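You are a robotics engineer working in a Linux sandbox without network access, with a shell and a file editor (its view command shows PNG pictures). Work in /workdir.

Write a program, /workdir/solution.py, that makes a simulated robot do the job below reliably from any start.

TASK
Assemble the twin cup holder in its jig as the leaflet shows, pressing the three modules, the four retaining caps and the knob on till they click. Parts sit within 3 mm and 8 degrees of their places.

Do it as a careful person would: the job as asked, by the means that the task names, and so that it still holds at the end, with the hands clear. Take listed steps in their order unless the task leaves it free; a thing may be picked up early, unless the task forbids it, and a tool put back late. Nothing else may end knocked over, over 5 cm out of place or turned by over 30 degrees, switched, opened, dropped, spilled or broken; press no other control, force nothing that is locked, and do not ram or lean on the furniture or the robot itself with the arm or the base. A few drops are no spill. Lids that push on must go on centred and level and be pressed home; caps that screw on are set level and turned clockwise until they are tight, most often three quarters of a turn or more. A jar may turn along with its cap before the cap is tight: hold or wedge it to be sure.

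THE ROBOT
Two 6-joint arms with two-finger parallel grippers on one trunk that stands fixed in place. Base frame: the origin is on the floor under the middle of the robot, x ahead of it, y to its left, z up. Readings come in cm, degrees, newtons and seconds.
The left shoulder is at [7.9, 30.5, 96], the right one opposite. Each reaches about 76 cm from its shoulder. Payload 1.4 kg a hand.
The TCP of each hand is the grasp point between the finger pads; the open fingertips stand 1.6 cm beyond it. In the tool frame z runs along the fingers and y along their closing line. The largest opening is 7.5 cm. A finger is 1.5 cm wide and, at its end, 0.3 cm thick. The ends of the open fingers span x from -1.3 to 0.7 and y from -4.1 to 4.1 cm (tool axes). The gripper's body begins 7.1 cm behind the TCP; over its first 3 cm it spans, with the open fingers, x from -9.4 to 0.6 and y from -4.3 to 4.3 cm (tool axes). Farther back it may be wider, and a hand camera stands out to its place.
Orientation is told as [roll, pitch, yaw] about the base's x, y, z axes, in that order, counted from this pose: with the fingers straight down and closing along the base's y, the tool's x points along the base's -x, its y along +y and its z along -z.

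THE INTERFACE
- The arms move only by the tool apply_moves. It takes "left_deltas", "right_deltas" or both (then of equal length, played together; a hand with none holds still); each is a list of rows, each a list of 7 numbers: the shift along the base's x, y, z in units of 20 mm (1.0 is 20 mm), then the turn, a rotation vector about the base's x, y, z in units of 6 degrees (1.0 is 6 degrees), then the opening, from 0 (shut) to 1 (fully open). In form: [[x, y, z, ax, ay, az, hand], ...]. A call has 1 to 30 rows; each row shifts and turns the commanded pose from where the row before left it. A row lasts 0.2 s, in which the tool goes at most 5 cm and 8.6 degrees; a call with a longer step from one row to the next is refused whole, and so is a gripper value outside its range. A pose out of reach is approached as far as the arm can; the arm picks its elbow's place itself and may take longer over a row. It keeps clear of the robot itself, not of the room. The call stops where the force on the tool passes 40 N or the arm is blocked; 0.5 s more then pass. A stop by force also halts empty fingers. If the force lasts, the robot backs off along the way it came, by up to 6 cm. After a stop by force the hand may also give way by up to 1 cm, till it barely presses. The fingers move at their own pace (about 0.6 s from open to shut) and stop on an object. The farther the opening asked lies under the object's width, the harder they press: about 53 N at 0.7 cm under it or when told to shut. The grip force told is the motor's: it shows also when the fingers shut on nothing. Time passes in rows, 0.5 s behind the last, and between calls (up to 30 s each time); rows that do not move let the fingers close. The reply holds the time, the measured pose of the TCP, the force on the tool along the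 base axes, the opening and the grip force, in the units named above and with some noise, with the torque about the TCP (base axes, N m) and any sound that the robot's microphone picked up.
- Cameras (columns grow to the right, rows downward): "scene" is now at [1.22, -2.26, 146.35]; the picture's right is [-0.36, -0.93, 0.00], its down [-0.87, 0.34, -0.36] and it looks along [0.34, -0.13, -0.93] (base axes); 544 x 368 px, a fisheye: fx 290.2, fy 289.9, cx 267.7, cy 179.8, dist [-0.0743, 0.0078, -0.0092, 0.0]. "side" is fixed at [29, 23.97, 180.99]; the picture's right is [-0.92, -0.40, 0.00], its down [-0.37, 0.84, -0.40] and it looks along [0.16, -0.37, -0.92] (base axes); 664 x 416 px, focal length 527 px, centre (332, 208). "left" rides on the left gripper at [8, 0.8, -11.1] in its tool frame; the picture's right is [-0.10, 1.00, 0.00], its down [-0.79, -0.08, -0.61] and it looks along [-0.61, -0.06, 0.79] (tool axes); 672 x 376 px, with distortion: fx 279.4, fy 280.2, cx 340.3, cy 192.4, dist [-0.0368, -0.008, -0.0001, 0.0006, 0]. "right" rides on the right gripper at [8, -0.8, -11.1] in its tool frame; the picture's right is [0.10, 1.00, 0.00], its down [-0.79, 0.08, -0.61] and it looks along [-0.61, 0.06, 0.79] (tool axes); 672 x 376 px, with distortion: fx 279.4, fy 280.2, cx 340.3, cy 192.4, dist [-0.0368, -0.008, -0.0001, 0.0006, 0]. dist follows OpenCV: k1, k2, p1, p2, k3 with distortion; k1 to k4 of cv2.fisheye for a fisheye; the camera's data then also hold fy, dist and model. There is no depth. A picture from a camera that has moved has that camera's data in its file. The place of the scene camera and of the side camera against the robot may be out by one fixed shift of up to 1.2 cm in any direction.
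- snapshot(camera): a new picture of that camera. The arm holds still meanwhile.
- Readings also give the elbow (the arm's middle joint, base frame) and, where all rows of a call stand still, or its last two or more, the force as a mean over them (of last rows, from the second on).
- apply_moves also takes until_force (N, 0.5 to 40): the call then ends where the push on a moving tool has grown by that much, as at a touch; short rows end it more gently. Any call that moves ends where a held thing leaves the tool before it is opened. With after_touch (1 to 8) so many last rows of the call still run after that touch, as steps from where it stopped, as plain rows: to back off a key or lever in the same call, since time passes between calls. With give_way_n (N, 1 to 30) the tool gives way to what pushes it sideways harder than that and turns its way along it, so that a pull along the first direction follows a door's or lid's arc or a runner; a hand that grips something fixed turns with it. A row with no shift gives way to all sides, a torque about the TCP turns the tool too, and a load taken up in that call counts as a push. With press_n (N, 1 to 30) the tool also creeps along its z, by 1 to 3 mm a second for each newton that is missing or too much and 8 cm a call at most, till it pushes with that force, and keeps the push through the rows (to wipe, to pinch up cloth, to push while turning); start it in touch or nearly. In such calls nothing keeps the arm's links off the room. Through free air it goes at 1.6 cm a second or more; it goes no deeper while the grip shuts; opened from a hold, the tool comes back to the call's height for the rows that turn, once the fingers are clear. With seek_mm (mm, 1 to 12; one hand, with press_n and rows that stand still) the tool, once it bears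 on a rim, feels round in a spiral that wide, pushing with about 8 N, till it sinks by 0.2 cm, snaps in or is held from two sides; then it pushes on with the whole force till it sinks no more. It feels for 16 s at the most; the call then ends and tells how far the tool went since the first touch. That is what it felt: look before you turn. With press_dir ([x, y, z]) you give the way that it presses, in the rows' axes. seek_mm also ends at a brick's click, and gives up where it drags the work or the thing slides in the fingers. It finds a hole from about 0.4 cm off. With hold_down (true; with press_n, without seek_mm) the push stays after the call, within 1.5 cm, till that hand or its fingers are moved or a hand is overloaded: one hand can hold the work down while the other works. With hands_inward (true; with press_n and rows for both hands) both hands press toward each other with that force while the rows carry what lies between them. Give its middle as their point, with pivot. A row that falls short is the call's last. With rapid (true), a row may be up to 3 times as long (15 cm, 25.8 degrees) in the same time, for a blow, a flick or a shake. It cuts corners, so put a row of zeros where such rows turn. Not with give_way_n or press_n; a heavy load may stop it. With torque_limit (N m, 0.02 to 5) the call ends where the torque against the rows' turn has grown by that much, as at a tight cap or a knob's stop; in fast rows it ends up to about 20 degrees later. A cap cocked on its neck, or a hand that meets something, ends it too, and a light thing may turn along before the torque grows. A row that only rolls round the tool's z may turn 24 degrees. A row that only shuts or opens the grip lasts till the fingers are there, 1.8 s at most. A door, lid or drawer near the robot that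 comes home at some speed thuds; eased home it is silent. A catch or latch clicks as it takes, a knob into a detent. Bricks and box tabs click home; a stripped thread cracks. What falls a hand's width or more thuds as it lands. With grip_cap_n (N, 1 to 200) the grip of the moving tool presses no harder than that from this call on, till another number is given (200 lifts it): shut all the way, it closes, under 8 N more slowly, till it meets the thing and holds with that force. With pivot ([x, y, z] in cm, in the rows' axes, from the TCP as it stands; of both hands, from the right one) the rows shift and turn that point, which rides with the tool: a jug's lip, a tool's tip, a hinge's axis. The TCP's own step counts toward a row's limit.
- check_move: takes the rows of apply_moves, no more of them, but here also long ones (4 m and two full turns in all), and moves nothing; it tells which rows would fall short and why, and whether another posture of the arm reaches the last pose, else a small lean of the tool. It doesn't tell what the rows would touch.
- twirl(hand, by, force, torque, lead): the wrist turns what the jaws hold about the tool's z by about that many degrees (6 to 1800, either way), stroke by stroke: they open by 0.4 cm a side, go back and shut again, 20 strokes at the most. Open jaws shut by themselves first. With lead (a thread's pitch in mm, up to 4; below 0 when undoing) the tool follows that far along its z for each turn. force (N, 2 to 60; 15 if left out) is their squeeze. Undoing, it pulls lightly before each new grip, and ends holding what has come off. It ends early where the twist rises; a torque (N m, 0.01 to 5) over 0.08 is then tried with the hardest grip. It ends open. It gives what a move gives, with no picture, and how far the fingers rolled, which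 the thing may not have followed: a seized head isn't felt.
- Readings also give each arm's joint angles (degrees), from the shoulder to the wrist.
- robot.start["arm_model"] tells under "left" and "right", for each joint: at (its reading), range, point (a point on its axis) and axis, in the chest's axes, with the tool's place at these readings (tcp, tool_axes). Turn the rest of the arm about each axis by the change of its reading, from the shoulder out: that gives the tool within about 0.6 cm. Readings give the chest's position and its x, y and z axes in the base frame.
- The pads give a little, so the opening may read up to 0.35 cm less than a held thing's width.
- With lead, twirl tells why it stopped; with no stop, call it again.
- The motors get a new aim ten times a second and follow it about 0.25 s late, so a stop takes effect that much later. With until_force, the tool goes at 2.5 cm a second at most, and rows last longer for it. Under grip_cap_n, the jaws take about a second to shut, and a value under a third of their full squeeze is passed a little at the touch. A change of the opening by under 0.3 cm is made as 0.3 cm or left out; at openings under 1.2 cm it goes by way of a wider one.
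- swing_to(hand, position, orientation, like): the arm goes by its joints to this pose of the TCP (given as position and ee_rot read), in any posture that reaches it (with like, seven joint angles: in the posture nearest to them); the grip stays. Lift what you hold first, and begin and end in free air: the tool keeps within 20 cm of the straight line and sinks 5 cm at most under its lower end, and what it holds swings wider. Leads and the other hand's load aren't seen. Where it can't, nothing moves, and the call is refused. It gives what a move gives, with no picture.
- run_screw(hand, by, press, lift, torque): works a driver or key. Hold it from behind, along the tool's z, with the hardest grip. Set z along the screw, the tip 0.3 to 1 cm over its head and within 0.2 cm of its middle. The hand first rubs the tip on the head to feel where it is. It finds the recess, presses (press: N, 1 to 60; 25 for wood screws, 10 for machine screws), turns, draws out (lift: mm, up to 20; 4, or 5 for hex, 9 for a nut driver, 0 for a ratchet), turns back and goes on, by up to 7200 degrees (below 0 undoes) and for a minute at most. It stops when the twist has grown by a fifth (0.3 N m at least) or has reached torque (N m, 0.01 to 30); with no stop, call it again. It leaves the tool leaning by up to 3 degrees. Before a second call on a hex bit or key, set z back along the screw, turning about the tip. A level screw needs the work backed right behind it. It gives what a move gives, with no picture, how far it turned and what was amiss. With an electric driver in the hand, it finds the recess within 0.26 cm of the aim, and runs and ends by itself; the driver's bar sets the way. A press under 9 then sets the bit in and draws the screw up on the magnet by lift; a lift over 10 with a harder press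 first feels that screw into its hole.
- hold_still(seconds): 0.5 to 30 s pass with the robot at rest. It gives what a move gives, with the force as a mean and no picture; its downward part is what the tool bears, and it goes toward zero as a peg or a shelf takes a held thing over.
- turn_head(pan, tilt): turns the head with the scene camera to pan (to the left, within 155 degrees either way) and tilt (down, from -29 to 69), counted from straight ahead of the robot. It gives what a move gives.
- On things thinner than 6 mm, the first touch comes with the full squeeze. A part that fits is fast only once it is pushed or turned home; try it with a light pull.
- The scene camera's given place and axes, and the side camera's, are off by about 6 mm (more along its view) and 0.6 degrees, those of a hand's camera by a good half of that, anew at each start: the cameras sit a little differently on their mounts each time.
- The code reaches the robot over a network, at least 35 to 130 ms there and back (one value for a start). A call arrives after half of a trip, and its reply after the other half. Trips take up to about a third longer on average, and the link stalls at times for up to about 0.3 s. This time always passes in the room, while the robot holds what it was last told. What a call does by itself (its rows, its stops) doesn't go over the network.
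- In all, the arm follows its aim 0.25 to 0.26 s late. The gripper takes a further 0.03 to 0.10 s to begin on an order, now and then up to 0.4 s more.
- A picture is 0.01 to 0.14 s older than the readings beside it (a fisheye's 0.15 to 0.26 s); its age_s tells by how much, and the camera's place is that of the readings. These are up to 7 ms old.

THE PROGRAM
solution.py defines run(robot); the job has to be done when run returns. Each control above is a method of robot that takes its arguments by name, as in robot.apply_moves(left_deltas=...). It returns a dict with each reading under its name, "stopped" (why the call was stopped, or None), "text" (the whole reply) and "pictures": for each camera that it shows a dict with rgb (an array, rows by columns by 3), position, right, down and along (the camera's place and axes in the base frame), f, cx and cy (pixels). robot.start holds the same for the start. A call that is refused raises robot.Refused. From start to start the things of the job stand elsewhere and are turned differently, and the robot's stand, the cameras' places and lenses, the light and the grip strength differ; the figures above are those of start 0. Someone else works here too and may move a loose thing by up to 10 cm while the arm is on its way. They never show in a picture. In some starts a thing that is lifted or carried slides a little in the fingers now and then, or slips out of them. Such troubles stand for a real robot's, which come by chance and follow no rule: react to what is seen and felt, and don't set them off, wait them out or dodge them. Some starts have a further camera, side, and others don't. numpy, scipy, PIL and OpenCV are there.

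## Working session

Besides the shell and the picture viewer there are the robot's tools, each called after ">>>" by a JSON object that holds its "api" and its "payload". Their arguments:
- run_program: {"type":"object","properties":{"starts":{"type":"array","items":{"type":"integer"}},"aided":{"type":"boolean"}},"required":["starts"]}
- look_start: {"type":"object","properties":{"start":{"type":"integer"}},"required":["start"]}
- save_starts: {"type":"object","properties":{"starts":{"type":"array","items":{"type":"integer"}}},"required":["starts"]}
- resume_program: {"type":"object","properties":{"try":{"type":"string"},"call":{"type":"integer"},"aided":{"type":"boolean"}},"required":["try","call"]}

Start 0 reads:
t: 0.0
left_position: [30.7, 37.69, 99.01]
left_ee_rot: [0.1, 1.2, 0.8]
left_wrist_force: [0.1, 0.1, 0.2]
left_ft_torque: [0.01, 0.01, -0.01]
left_width: 7.5
left_finger_force: 0.1
left_joint angles: [-14.7, 7.3, 0.0, 94.7, 79.1, 90.4, -13.9]
left_elbow: [11.19, 31.4, 122.2]
right_position: [29.45, -33.87, 99.01]
right_ee_rot: [0.4, -0.4, 1.1]
right_wrist_force: [-0.4, 0.0, 0.0]
right_ft_torque: [0.04, 0.01, -0.02]
right_width: 7.5
right_finger_force: 0.0
right_joint angles: [-8.0, 1.7, 0.0, 100.4, 77.5, 89.5, -9.1]
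right_elbow: [8.81, -30.4, 122.39]
chest position: [-0.0, 0.01, 96.0]
chest axes: [[1.0, -0.0004, 0.0], [0.0004, 1.0, 0.0], [0.0, 0.0, 1.0]]
head pan, tilt: [-21.2, 68.8]
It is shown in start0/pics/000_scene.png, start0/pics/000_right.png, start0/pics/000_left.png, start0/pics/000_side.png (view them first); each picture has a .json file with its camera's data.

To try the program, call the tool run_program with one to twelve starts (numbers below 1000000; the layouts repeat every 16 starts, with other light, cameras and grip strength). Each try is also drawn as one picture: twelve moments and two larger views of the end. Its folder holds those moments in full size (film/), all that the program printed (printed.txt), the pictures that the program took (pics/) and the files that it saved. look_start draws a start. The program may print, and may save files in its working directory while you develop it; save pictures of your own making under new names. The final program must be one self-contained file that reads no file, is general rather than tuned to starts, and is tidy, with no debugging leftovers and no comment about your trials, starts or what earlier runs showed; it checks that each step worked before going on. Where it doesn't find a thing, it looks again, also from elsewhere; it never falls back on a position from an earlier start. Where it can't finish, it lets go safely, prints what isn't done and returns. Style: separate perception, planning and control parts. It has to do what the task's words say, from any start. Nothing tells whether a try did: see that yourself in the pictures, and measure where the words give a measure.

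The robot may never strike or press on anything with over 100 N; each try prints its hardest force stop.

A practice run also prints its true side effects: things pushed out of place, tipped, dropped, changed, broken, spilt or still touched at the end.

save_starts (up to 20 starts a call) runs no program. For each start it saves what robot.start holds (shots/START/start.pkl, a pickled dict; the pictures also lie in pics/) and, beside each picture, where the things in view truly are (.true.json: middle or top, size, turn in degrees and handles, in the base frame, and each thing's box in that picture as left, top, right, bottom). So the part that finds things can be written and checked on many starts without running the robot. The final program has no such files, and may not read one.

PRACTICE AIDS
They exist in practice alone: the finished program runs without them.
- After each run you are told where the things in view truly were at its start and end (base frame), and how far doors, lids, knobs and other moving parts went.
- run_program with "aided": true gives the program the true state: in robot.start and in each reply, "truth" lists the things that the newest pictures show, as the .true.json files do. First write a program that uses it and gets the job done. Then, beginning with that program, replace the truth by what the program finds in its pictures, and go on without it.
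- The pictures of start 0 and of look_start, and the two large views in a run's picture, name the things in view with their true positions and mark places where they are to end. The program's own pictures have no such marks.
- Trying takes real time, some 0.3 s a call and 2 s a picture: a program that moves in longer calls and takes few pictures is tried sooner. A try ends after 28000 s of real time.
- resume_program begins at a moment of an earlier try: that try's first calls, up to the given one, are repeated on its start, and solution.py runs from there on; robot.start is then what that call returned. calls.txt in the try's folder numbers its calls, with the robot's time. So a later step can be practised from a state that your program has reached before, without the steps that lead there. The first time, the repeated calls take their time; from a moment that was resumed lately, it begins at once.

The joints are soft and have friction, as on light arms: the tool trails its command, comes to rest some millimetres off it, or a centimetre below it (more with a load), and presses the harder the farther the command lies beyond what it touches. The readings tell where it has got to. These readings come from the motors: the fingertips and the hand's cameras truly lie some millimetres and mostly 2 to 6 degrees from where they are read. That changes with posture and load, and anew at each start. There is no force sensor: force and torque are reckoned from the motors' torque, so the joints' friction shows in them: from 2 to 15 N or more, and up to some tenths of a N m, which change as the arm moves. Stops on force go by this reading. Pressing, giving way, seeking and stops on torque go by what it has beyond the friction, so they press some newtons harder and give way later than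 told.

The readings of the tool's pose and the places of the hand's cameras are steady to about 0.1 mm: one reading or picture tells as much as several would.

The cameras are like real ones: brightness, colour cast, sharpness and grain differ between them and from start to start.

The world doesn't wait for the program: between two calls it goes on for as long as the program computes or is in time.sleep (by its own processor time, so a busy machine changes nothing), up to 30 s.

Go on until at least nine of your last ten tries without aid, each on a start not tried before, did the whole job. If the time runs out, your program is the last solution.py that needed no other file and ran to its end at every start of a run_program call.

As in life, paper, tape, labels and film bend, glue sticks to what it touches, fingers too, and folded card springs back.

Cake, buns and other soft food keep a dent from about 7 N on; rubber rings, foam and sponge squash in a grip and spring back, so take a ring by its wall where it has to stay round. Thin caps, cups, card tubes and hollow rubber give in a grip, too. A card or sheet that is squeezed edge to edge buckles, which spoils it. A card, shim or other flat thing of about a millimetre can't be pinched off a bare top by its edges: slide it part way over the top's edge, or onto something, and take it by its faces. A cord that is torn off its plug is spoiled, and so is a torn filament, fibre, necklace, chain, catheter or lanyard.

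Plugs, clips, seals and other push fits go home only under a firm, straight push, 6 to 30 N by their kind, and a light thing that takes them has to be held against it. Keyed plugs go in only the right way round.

```bash
cd /workdir; ls -laR . | head -50; cat start0/pics/*.json; nproc; free -g; python3 -V; pip list 2>/dev/null
```

```text
.:
total 16
drwxr-xr-x  4 agent agent 4096 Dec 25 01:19 .
drwxr-xr-x 22 root  root  4096 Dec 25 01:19 ..
drwxr-xr-x  2 agent agent 4096 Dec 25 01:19 pics
drwxr-xr-x  3 agent agent 4096 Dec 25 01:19 start0

./pics:
total 8
drwxr-xr-x 2 agent agent 4096 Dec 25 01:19 .
drwxr-xr-x 4 agent agent 4096 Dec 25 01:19 ..

./start0:
total 12
drwxr-xr-x 3 agent agent 4096 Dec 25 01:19 .
drwxr-xr-x 4 agent agent 4096 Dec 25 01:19 ..
drwxr-xr-x 2 agent agent 4096 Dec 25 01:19 pics

./start0/pics:
total 1344
drwxr-xr-x 2 agent agent   4096 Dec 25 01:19 .
drwxr-xr-x 3 agent agent   4096 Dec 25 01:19 ..
-rw-r--r-- 1 agent agent    275 Jan  1  1970 000_left.json
-rw-r--r-- 1 agent agent 326013 Jan  1  1970 000_left.png
-rw-r--r-- 1 agent agent    275 Jan  1  1970 000_right.json
-rw-r--r-- 1 agent agent 350706 Jan  1  1970 000_right.png
-rw-r--r-- 1 agent agent    268 Jan  1  1970 000_scene.json
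-rw-r--r-- 1 agent agent 262552 Jan  1  1970 000_scene.png
-rw-r--r-- 1 agent agent    196 Jan  1  1970 000_side.json
-rw-r--r-- 1 agent agent 403530 Jan  1  1970 000_side.png
{"position": [22.87, 38.39, 110.32], "right": [0.0824, 0.9966, -0.0007], "down": [0.7995, -0.0658, 0.597], "along": [0.595, -0.0498, -0.8022], "f": 279.4, "cx": 340.3, "cy": 192.4, "fy": 280.2, "dist": [-0.0368, -0.008, -0.0001, 0.0006, 0], "model": "radial", "age_s": 0.021}{"position": [21.45, -34.93, 110.06], "right": [-0.1169, 0.9931, 0.0058], "down": [0.7807, 0.0882, 0.6187], "along": [0.6139, 0.0768, -0.7857], "f": 279.4, "cx": 340.3, "cy": 192.4, "fy": 280.2, "dist": [-0.0368, -0.008, -0.0001, 0.0006, 0], "model": "radial", "age_s": 0.02}{"position": [1.22, -2.26, 146.35], "right": [-0.3624, -0.932, 0.0], "down": [-0.8687, 0.3377, -0.3624], "along": [0.3377, -0.1313, -0.932], "f": 290.2, "cx": 267.7, "cy": 179.8, "fy": 289.9, "dist": [-0.0743, 0.0078, -0.0092, 0.0], "model": "fisheye", "age_s": 0.212}{"position": [29.0, 23.97, 180.99], "right": [-0.9166, -0.3999, 0.0], "down": [-0.3661, 0.8392, -0.4022], "along": [0.1608, -0.3686, -0.9156], "f": 526.6, "cx": 332.0, "cy": 208.0, "age_s": 0.081}2
               total        used        free      shared  buff/cache   available
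Mem:               3           0           3           0           0           3
Swap:              0           0           0
Python 3.13.15
```

View /workdir/start0/pics/000_scene.png

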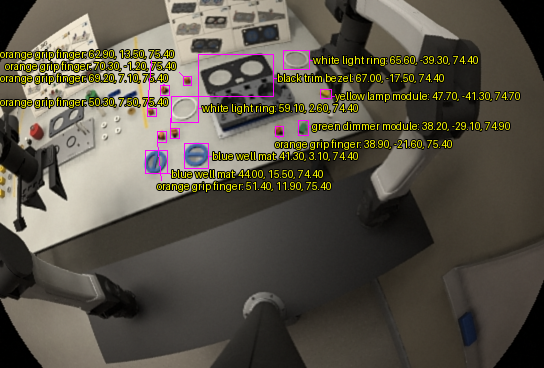

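View /workdir/start0/pics/000_right.png

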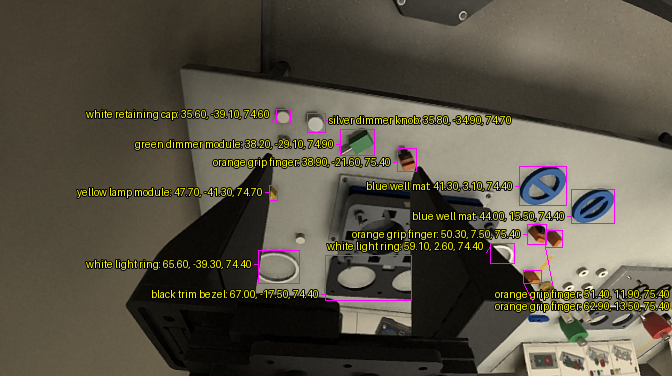

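View /workdir/start0/pics/000_left.png

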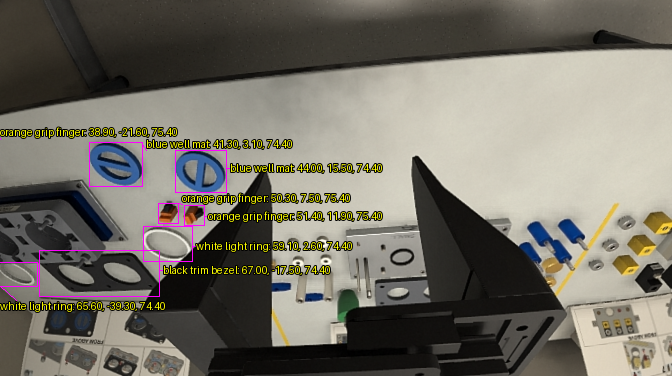

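View /workdir/start0/pics/000_side.png

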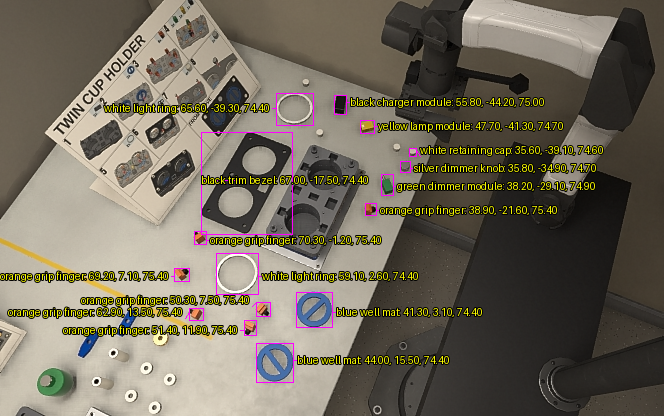

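>>> {"api": "save_starts", "payload": {"starts": [0,1,2,3,4,5,6,7,8,9,10,11,12,13,14,15]}}

```text
shots/0: start.pkl, pics/000_scene.true.json, pics/000_right.true.json, pics/000_left.true.json, pics/000_side.true.json
shots/1: start.pkl, pics/000_scene.true.json, pics/000_right.true.json, pics/000_left.true.json, pics/000_side.true.json
shots/2: start.pkl, pics/000_scene.true.json, pics/000_right.true.json, pics/000_left.true.json, pics/000_side.true.json
shots/3: start.pkl, pics/000_scene.true.json, pics/000_right.true.json, pics/000_left.true.json, pics/000_side.true.json
shots/4: start.pkl, pics/000_scene.true.json, pics/000_right.true.json, pics/000_left.true.json, pics/000_side.true.json
shots/5: start.pkl, pics/000_scene.true.json, pics/000_right.true.json, pics/000_left.true.json, pics/000_side.true.json
shots/6: start.pkl, pics/000_scene.true.json, pics/000_right.true.json, pics/000_left.true.json, pics/000_side.true.json
shots/7: start.pkl, pics/000_scene.true.json, pics/000_right.true.json, pics/000_left.true.json, pics/000_side.true.json
shots/8: start.pkl, pics/000_scene.true.json, pics/000_right.true.json, pics/000_left.true.json, pics/000_side.true.json
shots/9: start.pkl, pics/000_scene.true.json, pics/000_right.true.json, pics/000_left.true.json, pics/000_side.true.json
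shots/10: start.pkl, pics/000_scene.true.json, pics/000_right.true.json, pics/000_left.true.json, pics/000_side.true.json
shots/11: start.pkl, pics/000_scene.true.json, pics/000_right.true.json, pics/000_left.true.json, pics/000_side.true.json
shots/12: start.pkl, pics/000_scene.true.json, pics/000_right.true.json, pics/000_left.true.json, pics/000_side.true.json
shots/13: start.pkl, pics/000_scene.true.json, pics/000_right.true.json, pics/000_left.true.json, pics/000_side.true.json
shots/14: start.pkl, pics/000_scene.true.json, pics/000_right.true.json, pics/000_left.true.json, pics/000_side.true.json
shots/15: start.pkl, pics/000_scene.true.json, pics/000_right.true.json, pics/000_left.true.json, pics/000_side.true.json
```

```bash
cd /workdir; ls -R shots | head -40; python3 -c "
import numpy, scipy, cv2, PIL; print(numpy.__version__, scipy.__version__, cv2.__version__, PIL.__version__)
import importlib
for m in ['torch','sklearn','matplotlib','numba','skimage','mujoco']:
    try: importlib.import_module(m); print(m,'ok')
    except Exception as e: print(m,'no')
"; which gcc g++ cc
```

```text
shots:
0
1
10
11
12
13
14
15
2
3
4
5
6
7
8
9

shots/0:
pics
start.pkl

shots/0/pics:
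000_left.json
000_left.png
000_left.true.json
000_right.json
000_right.png
000_right.true.json
000_scene.json
000_scene.png
000_scene.true.json
000_side.json
000_side.png
000_side.true.json

shots/1:
pics
start.pkl

2.3.5 1.16.1 4.12.0 12.3.0
torch no
sklearn no
matplotlib no
numba no
skimage no
mujoco okwhich: no gcc in (/usr/local/sbin:/usr/local/bin:/usr/sbin:/usr/bin:/sbin:/bin)
which: no g++ in (/usr/local/sbin:/usr/local/bin:/usr/sbin:/usr/bin:/sbin:/bin)
which: no cc in (/usr/local/sbin:/usr/local/bin:/usr/sbin:/usr/bin:/sbin:/bin)
```

```bash
cd /workdir; cat shots/0/pics/000_side.true.json; echo; python3 -c "
import pickle, pprint
d=pickle.load(open('shots/0/start.pkl','rb'))
for k,v in d.items():
    if k=='pictures':
        for c,p in v.items(): print(c,{a:(b.shape if hasattr(b,'shape') else b) for a,b in p.items()})
    else: print(k, ':'); pprint.pprint(v,width=200)
"
```

```text
{"time_s": 0.0, "things": [{"name": "blue well mat", "centre": [41.3, 3.1, 74.4], "size": [7.1, 7.1, 0.9], "yaw": 157.0, "tilt": 0, "foot_top_z": [74.0, 74.9], "box": [296, 292, 332, 327]}, {"name": "white light ring", "centre": [59.1, 2.6, 74.4], "size": [8.7, 8.7, 0.8], "yaw": 18.0, "tilt": 0, "foot_top_z": [74.0, 74.8], "box": [216, 253, 258, 294]}, {"name": "blue well mat", "centre": [44.0, 15.5, 74.4], "size": [7.1, 7.1, 0.9], "yaw": 63.0, "tilt": 0, "foot_top_z": [74.0, 74.9], "box": [256, 343, 293, 382]}, {"name": "white light ring", "centre": [65.6, -39.3, 74.4], "size": [8.7, 8.7, 0.8], "yaw": 86.0, "tilt": 0, "foot_top_z": [74.0, 74.8], "box": [276, 93, 313, 125]}, {"name": "orange grip finger", "centre": [38.9, -21.6, 75.4], "size": [2.3, 1.8, 2.9], "yaw": 28.0, "tilt": 0, "foot_top_z": [74.0, 76.9], "box": [365, 203, 376, 215]}, {"name": "orange grip finger", "centre":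 [69.2, 7.1, 75.4], "size": [2.3, 1.8, 2.9], "yaw": 62.0, "tilt": 0, "foot_top_z": [74.0, 76.9], "box": [174, 268, 189, 281]}, {"name": "orange grip finger", "centre": [51.4, 11.9, 75.4], "size": [2.3, 1.8, 2.9], "yaw": -92.0, "tilt": 0, "foot_top_z": [74.0, 76.9], "box": [244, 320, 256, 335]}, {"name": "orange grip finger", "centre": [70.3, -1.2, 75.4], "size": [2.3, 1.8, 2.9], "yaw": 152.0, "tilt": 0, "foot_top_z": [74.0, 76.9], "box": [194, 231, 206, 244]}, {"name": "orange grip finger", "centre": [50.3, 7.5, 75.4], "size": [2.3, 1.8, 2.9], "yaw": -14.0, "tilt": 0, "foot_top_z": [74.0, 76.9], "box": [256, 302, 270, 316]}, {"name": "orange grip finger", "centre": [62.9, 13.5, 75.4], "size": [2.3, 1.8, 2.9], "yaw": 179.0, "tilt": 0, "foot_top_z": [74.0, 76.9], "box": [189, 308, 203, 320]}, {"name": "black trim bezel", "centre": [67.0, -17.5, 74.4], "size": [23.2, 11.8, 0.8], "yaw": -90.0, "tilt": 0, "foot_top_z": [74.0, 74.8], "box": [201, 132, 292, 234]}, {"name": "black charger module", "centre": [55.8, -44.2, 75.0], "size": [2.4, 2.0, 4.0], "yaw": 15.0, "tilt": 90, "foot_top_z": [74.0, 76.0], "box": [334, 95, 346, 114]}, {"name": "yellow lamp module", "centre": [47.7, -41.3, 74.7], "size": [1.4, 2.0, 2.9], "yaw": -141.0, "tilt": 90, "foot_top_z": [74.0, 75.4], "box": [360, 120, 374, 133]}, {"name": "green dimmer module", "centre": [38.2, -29.1, 74.9], "size": [1.8, 1.8, 4.6], "yaw": -49.0, "tilt": 90, "foot_top_z": [74.0, 75.8], "box": [381, 174, 393, 195]}, {"name": "silver dimmer knob", "centre": [35.8, -34.9, 74.7], "size": [2.1, 2.1, 1.5], "yaw": -1.0, "tilt": 0, "foot_top_z": [74.0, 75.5], "box": [400, 161, 410, 172]}, {"name": "white retaining cap", "centre": [35.6, -39.1, 74.6], "size": [1.6, 1.6, 1.2], "yaw": 57.0, "tilt": 0, "foot_top_z": [74.0, 75.2], "box":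 [409, 148, 416, 156]}]}
stopped :
None
text :
('t: 0.0\n'
 'left_position: [30.7, 37.69, 99.01]\n'
 'left_ee_rot: [0.1, 1.2, 0.8]\n'
 'left_wrist_force: [0.1, 0.1, 0.2]\n'
 'left_ft_torque: [0.01, 0.01, -0.01]\n'
 'left_width: 7.5\n'
 'left_finger_force: 0.1\n'
 'left_joint angles: [-14.7, 7.3, 0.0, 94.7, 79.1, 90.4, -13.9]\n'
 'left_elbow: [11.19, 31.4, 122.2]\n'
 'right_position: [29.45, -33.87, 99.01]\n'
 'right_ee_rot: [0.4, -0.4, 1.1]\n'
 'right_wrist_force: [-0.4, 0.0, 0.0]\n'
 'right_ft_torque: [0.04, 0.01, -0.02]\n'
 'right_width: 7.5\n'
 'right_finger_force: 0.0\n'
 'right_joint angles: [-8.0, 1.7, 0.0, 100.4, 77.5, 89.5, -9.1]\n'
 'right_elbow: [8.81, -30.4, 122.39]\n'
 'chest position: [-0.0, 0.01, 96.0]\n'
 'chest axes: [[1.0, -0.0004, 0.0], [0.0004, 1.0, 0.0], [0.0, 0.0, 1.0]]\n'
 'head pan, tilt: [-21.2, 68.8]')
t :
0.0
left_position :
[30.7, 37.69, 99.01]
left_ee_rot :
[0.1, 1.2, 0.8]
left_wrist_force :
[0.1, 0.1, 0.2]
left_ft_torque :
[0.01, 0.01, -0.01]
left_width :
7.5
left_finger_force :
0.1
left_joint angles :
[-14.7, 7.3, 0.0, 94.7, 79.1, 90.4, -13.9]
left_elbow :
[11.19, 31.4, 122.2]
right_position :
[29.45, -33.87, 99.01]
right_ee_rot :
[0.4, -0.4, 1.1]
right_wrist_force :
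[-0.4, 0.0, 0.0]
right_ft_torque :
[0.04, 0.01, -0.02]
right_width :
7.5
right_finger_force :
0.0
right_joint angles :
[-8.0, 1.7, 0.0, 100.4, 77.5, 89.5, -9.1]
right_elbow :
[8.81, -30.4, 122.39]
chest position :
[-0.0, 0.01, 96.0]
chest axes :
[[1.0, -0.0004, 0.0], [0.0004, 1.0, 0.0], [0.0, 0.0, 1.0]]
head pan, tilt :
[-21.2, 68.8]
scene {'position': (3,), 'right': (3,), 'down': (3,), 'along': (3,), 'f': 290.2, 'cx': 267.7, 'cy': 179.8, 'fy': 289.9, 'dist': (4,), 'model': 'fisheye', 'age_s': 0.212, 'rgb': (368, 544, 3)}
right {'position': (3,), 'right': (3,), 'down': (3,), 'along': (3,), 'f': 279.4, 'cx': 340.3, 'cy': 192.4, 'fy': 280.2, 'dist': (5,), 'model': 'radial', 'age_s': 0.02, 'rgb': (376, 672, 3)}
left {'position': (3,), 'right': (3,), 'down': (3,), 'along': (3,), 'f': 279.4, 'cx': 340.3, 'cy': 192.4, 'fy': 280.2, 'dist': (5,), 'model': 'radial', 'age_s': 0.021, 'rgb': (376, 672, 3)}
side {'position': (3,), 'right': (3,), 'down': (3,), 'along': (3,), 'f': 526.6, 'cx': 332.0, 'cy': 208.0, 'age_s': 0.081, 'rgb': (416, 664, 3)}
arm_model :
{'left': {'at': [-14.75, 7.34, 0.0, 94.68, 79.11, 90.38, -13.88],
          'axis': [[0.0, 0.0, -1.0], [-0.2545, 0.9671, 0.0], [0.0, 0.0, 0.0], [-0.2545, 0.9671, 0.0], [-0.2545, 0.9671, 0.0], [0.9669, 0.2545, -0.0196], [0.0206, -0.0014, 0.9998]],
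          'point': [[6.0, 30.0, -4.09], [7.93, 30.51, 0.0], [7.93, 30.51, 0.0], [11.19, 31.36, 26.18], [35.58, 37.78, 26.95], [39.26, 38.75, 19.48], [35.36, 37.75, 16.03]],
          'range': [[-148.0, 173.0], [-88.0, 118.0], [0.0, 0.0], [2.0, 175.0], [-88.0, 88.0], [2.0, 178.0], [-118.0, 118.0]],
          'slides': [False, False, False, False, False, False, False],
          'tcp': [30.69, 37.7, 3.02],
          'tool_axes': [[-0.9997, -0.0151, 0.0206], [-0.0151, 0.9999, 0.0017], [-0.0206, 0.0014, -0.9998]]},
 'right': {'at': [-8.0, 1.73, 0.0, 100.44, 77.54, 89.54, -9.1],
           'axis': [[0.0, 0.0, 1.0], [0.1392, 0.9903, 0.0], [0.0, 0.0, 0.0], [0.1392, 0.9903, 0.0], [0.1392, 0.9903, 0.0], [-0.9903, 0.1392, -0.0049], [0.006, 0.0072, -1.0]],
           'point': [[6.0, -30.0, -4.09], [7.98, -30.28, 0.0], [7.98, -30.28, 0.0], [8.77, -30.39, 26.39], [33.74, -33.9, 27.09], [37.69, -34.45, 19.71], [33.8, -33.88, 16.16]],
           'range': [[-148.0, 173.0], [-88.0, 118.0], [0.0, 0.0], [2.0, 175.0], [-88.0, 88.0], [2.0, 178.0], [-118.0, 118.0]],
           'slides': [False, False, False, False, False, False, False],
           'tcp': [29.48, -33.87, 3.03],
           'tool_axes': [[-0.9998, -0.0192, -0.0062], [-0.0192, 0.9998, 0.0071], [0.006, 0.0072, -1.0]]}}
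```

```bash
cd /workdir; python3 -c "
from PIL import Image
im=Image.open('shots/0/pics/000_side.png'); print(im.size)
im.crop((20,0,440,400)).resize((1680,1600),Image.LANCZOS).save('/tmp/a.png')
"
```

```text
(664, 416)
```

View /tmp/a.png

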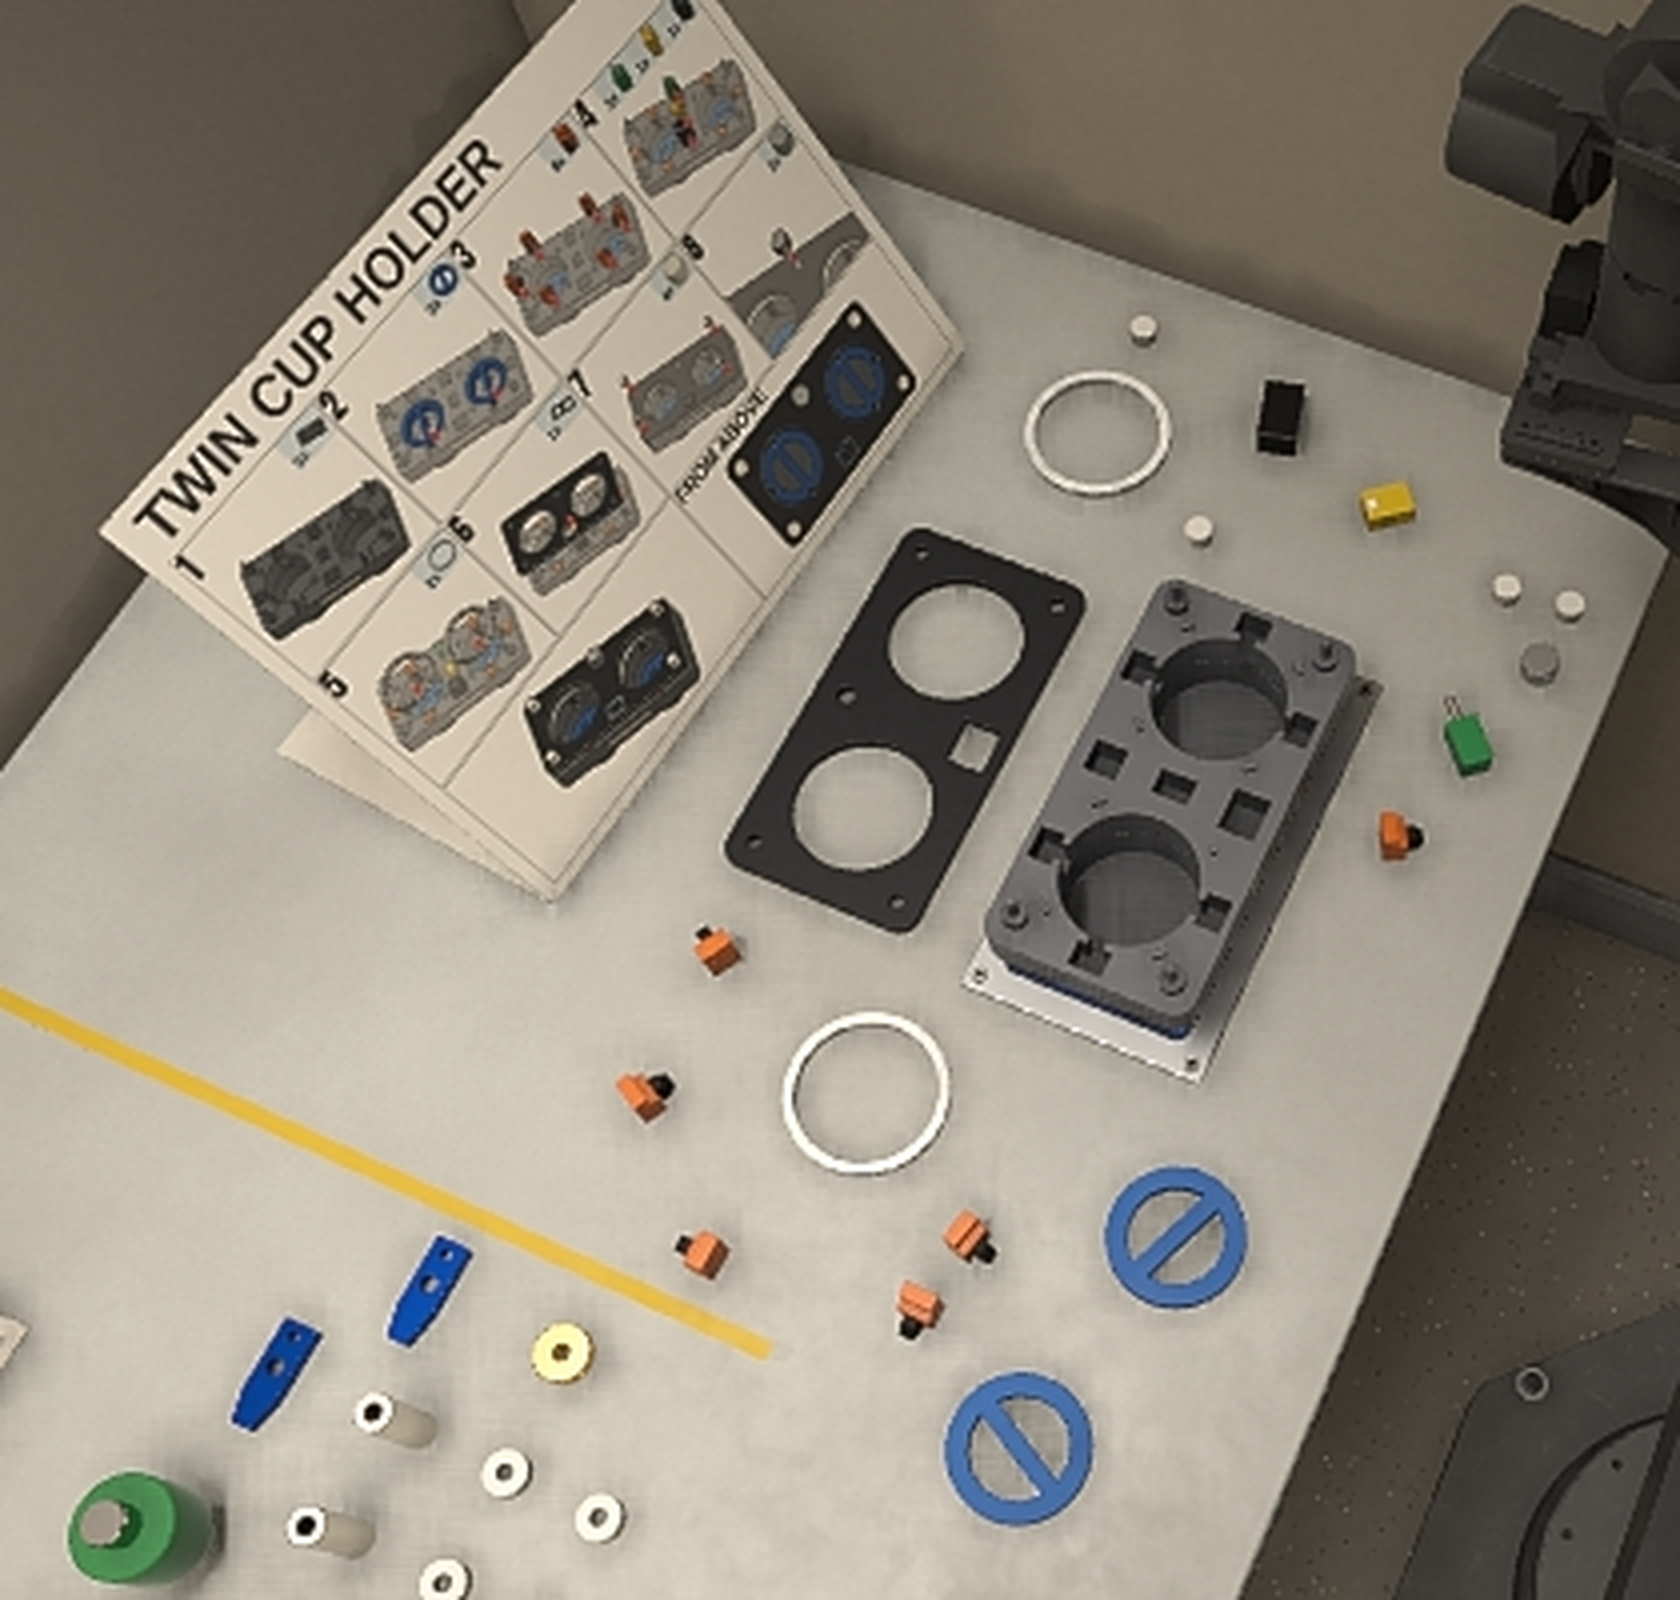

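```bash
cd /workdir; python3 -c "
from PIL import Image
for k in range(2):
    M=Image.new('RGB',(664*3,416*3))
    for i in range(9):
        s=k*8+i
        if s>15: break
        M.paste(Image.open(f'shots/{s}/pics/000_side.png'),((i%3)*664,(i//3)*416))
    M.save(f'/tmp/m{k}.png')
"
python3 - <<'E'
import json,glob,pickle
for s in range(16):
    T={}
    for f in glob.glob(f'/workdir/shots/{s}/pics/*.true.json'):
        for t in json.load(open(f))['things']:
            T[(t['name'],tuple(t['centre']))]=t
    d=pickle.load(open(f'/workdir/shots/{s}/start.pkl','rb'))
    print('start',s,len(T), d['head pan, tilt'], d['left_position'], d['right_position'], d['chest position'])
    if s<4:
      for k in sorted(T): t=T[k]; print('   ',t['name'],t['centre'],t['size'],t['yaw'],t['tilt'],t['foot_top_z'], {a:b for a,b in t.items() if a not in ('name','centre','size','yaw','tilt','foot_top_z','box')})
E
```

```text
start 0 16 [-21.2, 68.8] [30.7, 37.69, 99.01] [29.45, -33.87, 99.01] [-0.0, 0.01, 96.0]
    black charger module [55.8, -44.2, 75.0] [2.4, 2.0, 4.0] 15.0 90 [74.0, 76.0] {}
    black trim bezel [67.0, -17.5, 74.4] [23.2, 11.8, 0.8] -90.0 0 [74.0, 74.8] {}
    blue well mat [41.3, 3.1, 74.4] [7.1, 7.1, 0.9] 157.0 0 [74.0, 74.9] {}
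    blue well mat [44.0, 15.5, 74.4] [7.1, 7.1, 0.9] 63.0 0 [74.0, 74.9] {}
    green dimmer module [38.2, -29.1, 74.9] [1.8, 1.8, 4.6] -49.0 90 [74.0, 75.8] {}
    orange grip finger [38.9, -21.6, 75.4] [2.3, 1.8, 2.9] 28.0 0 [74.0, 76.9] {}
    orange grip finger [50.3, 7.5, 75.4] [2.3, 1.8, 2.9] -14.0 0 [74.0, 76.9] {}
    orange grip finger [51.4, 11.9, 75.4] [2.3, 1.8, 2.9] -92.0 0 [74.0, 76.9] {}
    orange grip finger [62.9, 13.5, 75.4] [2.3, 1.8, 2.9] 179.0 0 [74.0, 76.9] {}
    orange grip finger [69.2, 7.1, 75.4] [2.3, 1.8, 2.9] 62.0 0 [74.0, 76.9] {}
    orange grip finger [70.3, -1.2, 75.4] [2.3, 1.8, 2.9] 152.0 0 [74.0, 76.9] {}
    silver dimmer knob [35.8, -34.9, 74.7] [2.1, 2.1, 1.5] -1.0 0 [74.0, 75.5] {}
    white light ring [59.1, 2.6, 74.4] [8.7, 8.7, 0.8] 18.0 0 [74.0, 74.8] {}
    white light ring [65.6, -39.3, 74.4] [8.7, 8.7, 0.8] 86.0 0 [74.0, 74.8] {}
    white retaining cap [35.6, -39.1, 74.6] [1.6, 1.6, 1.2] 57.0 0 [74.0, 75.2] {}
    yellow lamp module [47.7, -41.3, 74.7] [1.4, 2.0, 2.9] -141.0 90 [74.0, 75.4] {}
start 1 16 [-14.2, 38.2] [30.33, 13.83, 99.07] [26.26, -7.91, 99.08] [-0.0, 0.0, 96.0]
    black charger module [37.8, -21.5, 75.0] [2.4, 2.0, 4.0] -143.0 90 [74.0, 76.0] {}
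    black trim bezel [66.3, -7.3, 74.4] [23.2, 11.8, 0.8] -96.0 0 [74.0, 74.8] {}
    blue well mat [42.3, 11.9, 74.4] [7.1, 7.1, 0.9] 90.0 0 [74.0, 74.9] {}
    blue well mat [52.7, 19.7, 74.4] [7.1, 7.1, 0.9] -85.0 0 [74.0, 74.9] {}
    green dimmer module [49.6, -25.7, 74.9] [1.8, 1.8, 4.6] 59.0 90 [74.0, 75.8] {}
    orange grip finger [35.2, 23.7, 75.4] [2.3, 1.8, 2.9] 108.0 0 [74.0, 76.9] {}
    orange grip finger [35.4, -4.4, 75.4] [2.3, 1.8, 2.9] -163.0 0 [74.0, 76.9] {}
    orange grip finger [41.3, -2.7, 75.4] [2.3, 1.8, 2.9] -108.0 0 [74.0, 76.9] {}
    orange grip finger [60.9, 25.9, 75.4] [2.3, 1.8, 2.9] -124.0 0 [74.0, 76.9] {}
    orange grip finger [69.3, 23.7, 75.4] [2.3, 1.8, 2.9] 29.0 0 [74.0, 76.9] {}
    orange grip finger [75.5, 7.9, 75.4] [2.3, 1.8, 2.9] -80.0 0 [74.0, 76.9] {}
    silver dimmer knob [52.4, -37.9, 74.7] [2.1, 2.1, 1.5] -86.0 0 [74.0, 75.5] {}
    white light ring [65.6, -27.3, 74.4] [8.7, 8.7, 0.8] 68.0 0 [74.0, 74.8] {}
    white light ring [68.5, 12.0, 74.4] [8.7, 8.7, 0.8] -90.0 0 [74.0, 74.8] {}
    white retaining cap [44.6, -26.1, 74.6] [1.6, 1.6, 1.2] 121.0 0 [74.0, 75.2] {}
    yellow lamp module [41.8, -7.8, 74.7] [1.4, 2.0, 2.9] -59.0 90 [74.0, 75.4] {}
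start 2 16 [16.1, 42.9] [31.46, 11.31, 99.1] [28.29, -17.36, 102.11] [-0.0, 0.0, 96.02]
    black charger module [41.6, -37.4, 75.0] [2.4, 2.0, 4.0] 168.0 90 [74.0, 76.0] {}
    black trim bezel [69.9, -5.5, 74.4] [23.2, 11.8, 0.8] -92.0 0 [74.0, 74.8] {}
    blue well mat [35.1, 17.3, 74.4] [7.1, 7.1, 0.9] -4.0 0 [74.0, 74.9] {}
    blue well mat [54.7, 15.4, 74.4] [7.1, 7.1, 0.9] 34.0 0 [74.0, 74.9] {}
    green dimmer module [56.0, -30.3, 74.9] [1.8, 1.8, 4.6] -59.0 90 [74.0, 75.8] {}
    orange grip finger [40.0, 10.3, 75.4] [2.3, 1.8, 2.9] 68.0 0 [74.0, 76.9] {}
    orange grip finger [40.5, -3.7, 75.4] [2.3, 1.8, 2.9] 103.0 0 [74.0, 76.9] {}
    orange grip finger [44.9, 12.1, 75.4] [2.3, 1.8, 2.9] 101.0 0 [74.0, 76.9] {}
    orange grip finger [46.5, 7.7, 75.4] [2.3, 1.8, 2.9] -63.0 0 [74.0, 76.9] {}
    orange grip finger [47.0, 20.0, 75.4] [2.3, 1.8, 2.9] 103.0 0 [74.0, 76.9] {}
    orange grip finger [70.6, 25.8, 75.4] [2.3, 1.8, 2.9] 95.0 0 [74.0, 76.9] {}
    silver dimmer knob [47.7, -37.0, 74.7] [2.1, 2.1, 1.5] -10.0 0 [74.0, 75.5] {}
    white light ring [55.9, 28.0, 74.4] [8.7, 8.7, 0.8] 153.0 0 [74.0, 74.8] {}
    white light ring [68.0, -25.7, 74.4] [8.7, 8.7, 0.8] -137.0 0 [74.0, 74.8] {}
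    white retaining cap [39.8, -9.2, 74.6] [1.6, 1.6, 1.2] 55.0 0 [74.0, 75.2] {}
    yellow lamp module [59.0, -38.1, 74.7] [1.4, 2.0, 2.9] -146.0 90 [74.0, 75.4] {}
start 3 16 [-20.8, 67.5] [30.89, 12.6, 98.98] [28.6, -17.09, 98.91] [-0.01, -0.02, 95.99]
    black charger module [53.4, -43.0, 75.0] [2.4, 2.0, 4.0] -7.0 90 [74.0, 76.0] {}
    black trim bezel [65.4, -11.5, 74.4] [23.2, 11.8, 0.8] -91.0 0 [74.0, 74.8] {}
    blue well mat [38.3, 19.4, 74.4] [7.1, 7.1, 0.9] -147.0 0 [74.0, 74.9] {}
    blue well mat [48.8, 6.7, 74.4] [7.1, 7.1, 0.9] -32.0 0 [74.0, 74.9] {}
    green dimmer module [66.2, -34.9, 74.9] [1.8, 1.8, 4.6] 122.0 90 [74.0, 75.8] {}
    orange grip finger [51.5, 17.4, 75.4] [2.3, 1.8, 2.9] 161.0 0 [74.0, 76.9] {}
    orange grip finger [52.8, 30.2, 75.4] [2.3, 1.8, 2.9] 143.0 0 [74.0, 76.9] {}
    orange grip finger [54.2, 22.8, 75.4] [2.3, 1.8, 2.9] -79.0 0 [74.0, 76.9] {}
    orange grip finger [57.0, 16.2, 75.4] [2.3, 1.8, 2.9] 73.0 0 [74.0, 76.9] {}
    orange grip finger [58.1, 2.8, 75.4] [2.3, 1.8, 2.9] 11.0 0 [74.0, 76.9] {}
    orange grip finger [71.4, 18.2, 75.4] [2.3, 1.8, 2.9] -83.0 0 [74.0, 76.9] {}
    silver dimmer knob [70.2, -29.6, 74.7] [2.1, 2.1, 1.5] 156.0 0 [74.0, 75.5] {}
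    white light ring [41.9, -34.1, 74.4] [8.7, 8.7, 0.8] 21.0 0 [74.0, 74.8] {}
    white light ring [67.6, 8.8, 74.4] [8.7, 8.7, 0.8] -82.0 0 [74.0, 74.8] {}
    white retaining cap [35.2, -4.0, 74.6] [1.6, 1.6, 1.2] 125.0 0 [74.0, 75.2] {}
    yellow lamp module [75.0, -36.3, 74.7] [1.4, 2.0, 2.9] 113.0 90 [74.0, 75.4] {}
start 4 16 [13.9, 68.8] [25.3, 47.24, 98.78] [30.5, -14.06, 99.03] [0.0, 0.0, 96.01]
start 5 16 [-3.6, 51.7] [29.22, 41.49, 98.59] [33.34, -21.35, 99.04] [0.01, 0.0, 96.01]
start 6 16 [-4.7, 52.0] [27.7, 44.3, 98.82] [33.38, -21.08, 98.97] [0.0, -0.02, 95.99]
start 7 16 [-21.0, 53.7] [28.16, 43.03, 98.78] [28.91, -16.73, 98.98] [0.0, 0.01, 96.01]
start 8 16 [17.3, 68.8] [29.28, 41.92, 98.81] [32.92, -21.7, 99.04] [0.01, 0.01, 95.98]
start 9 16 [1.5, 68.8] [30.42, 13.16, 99.11] [30.61, -12.71, 99.02] [-0.0, -0.01, 96.0]
start 10 16 [-20.2, 50.2] [30.03, 39.97, 99.0] [27.1, -19.33, 103.17] [-0.01, -0.0, 96.0]
start 11 16 [-11.0, 41.4] [31.11, 11.7, 99.14] [30.3, -13.58, 101.12] [0.01, -0.0, 96.02]
start 12 16 [-10.0, 62.5] [29.3, 41.39, 98.72] [29.42, -26.33, 98.99] [0.01, -0.01, 96.0]
start 13 16 [7.1, 36.9] [26.39, 6.66, 99.2] [30.35, -13.68, 99.06] [-0.0, 0.0, 96.01]
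start 14 16 [11.6, 42.5] [27.57, 44.05, 98.66] [32.76, -21.8, 99.0] [-0.01, -0.01, 96.0]
start 15 16 [2.6, 68.8] [31.57, 11.35, 99.01] [33.25, -21.28, 99.02] [0.01, 0.01, 96.0]
```

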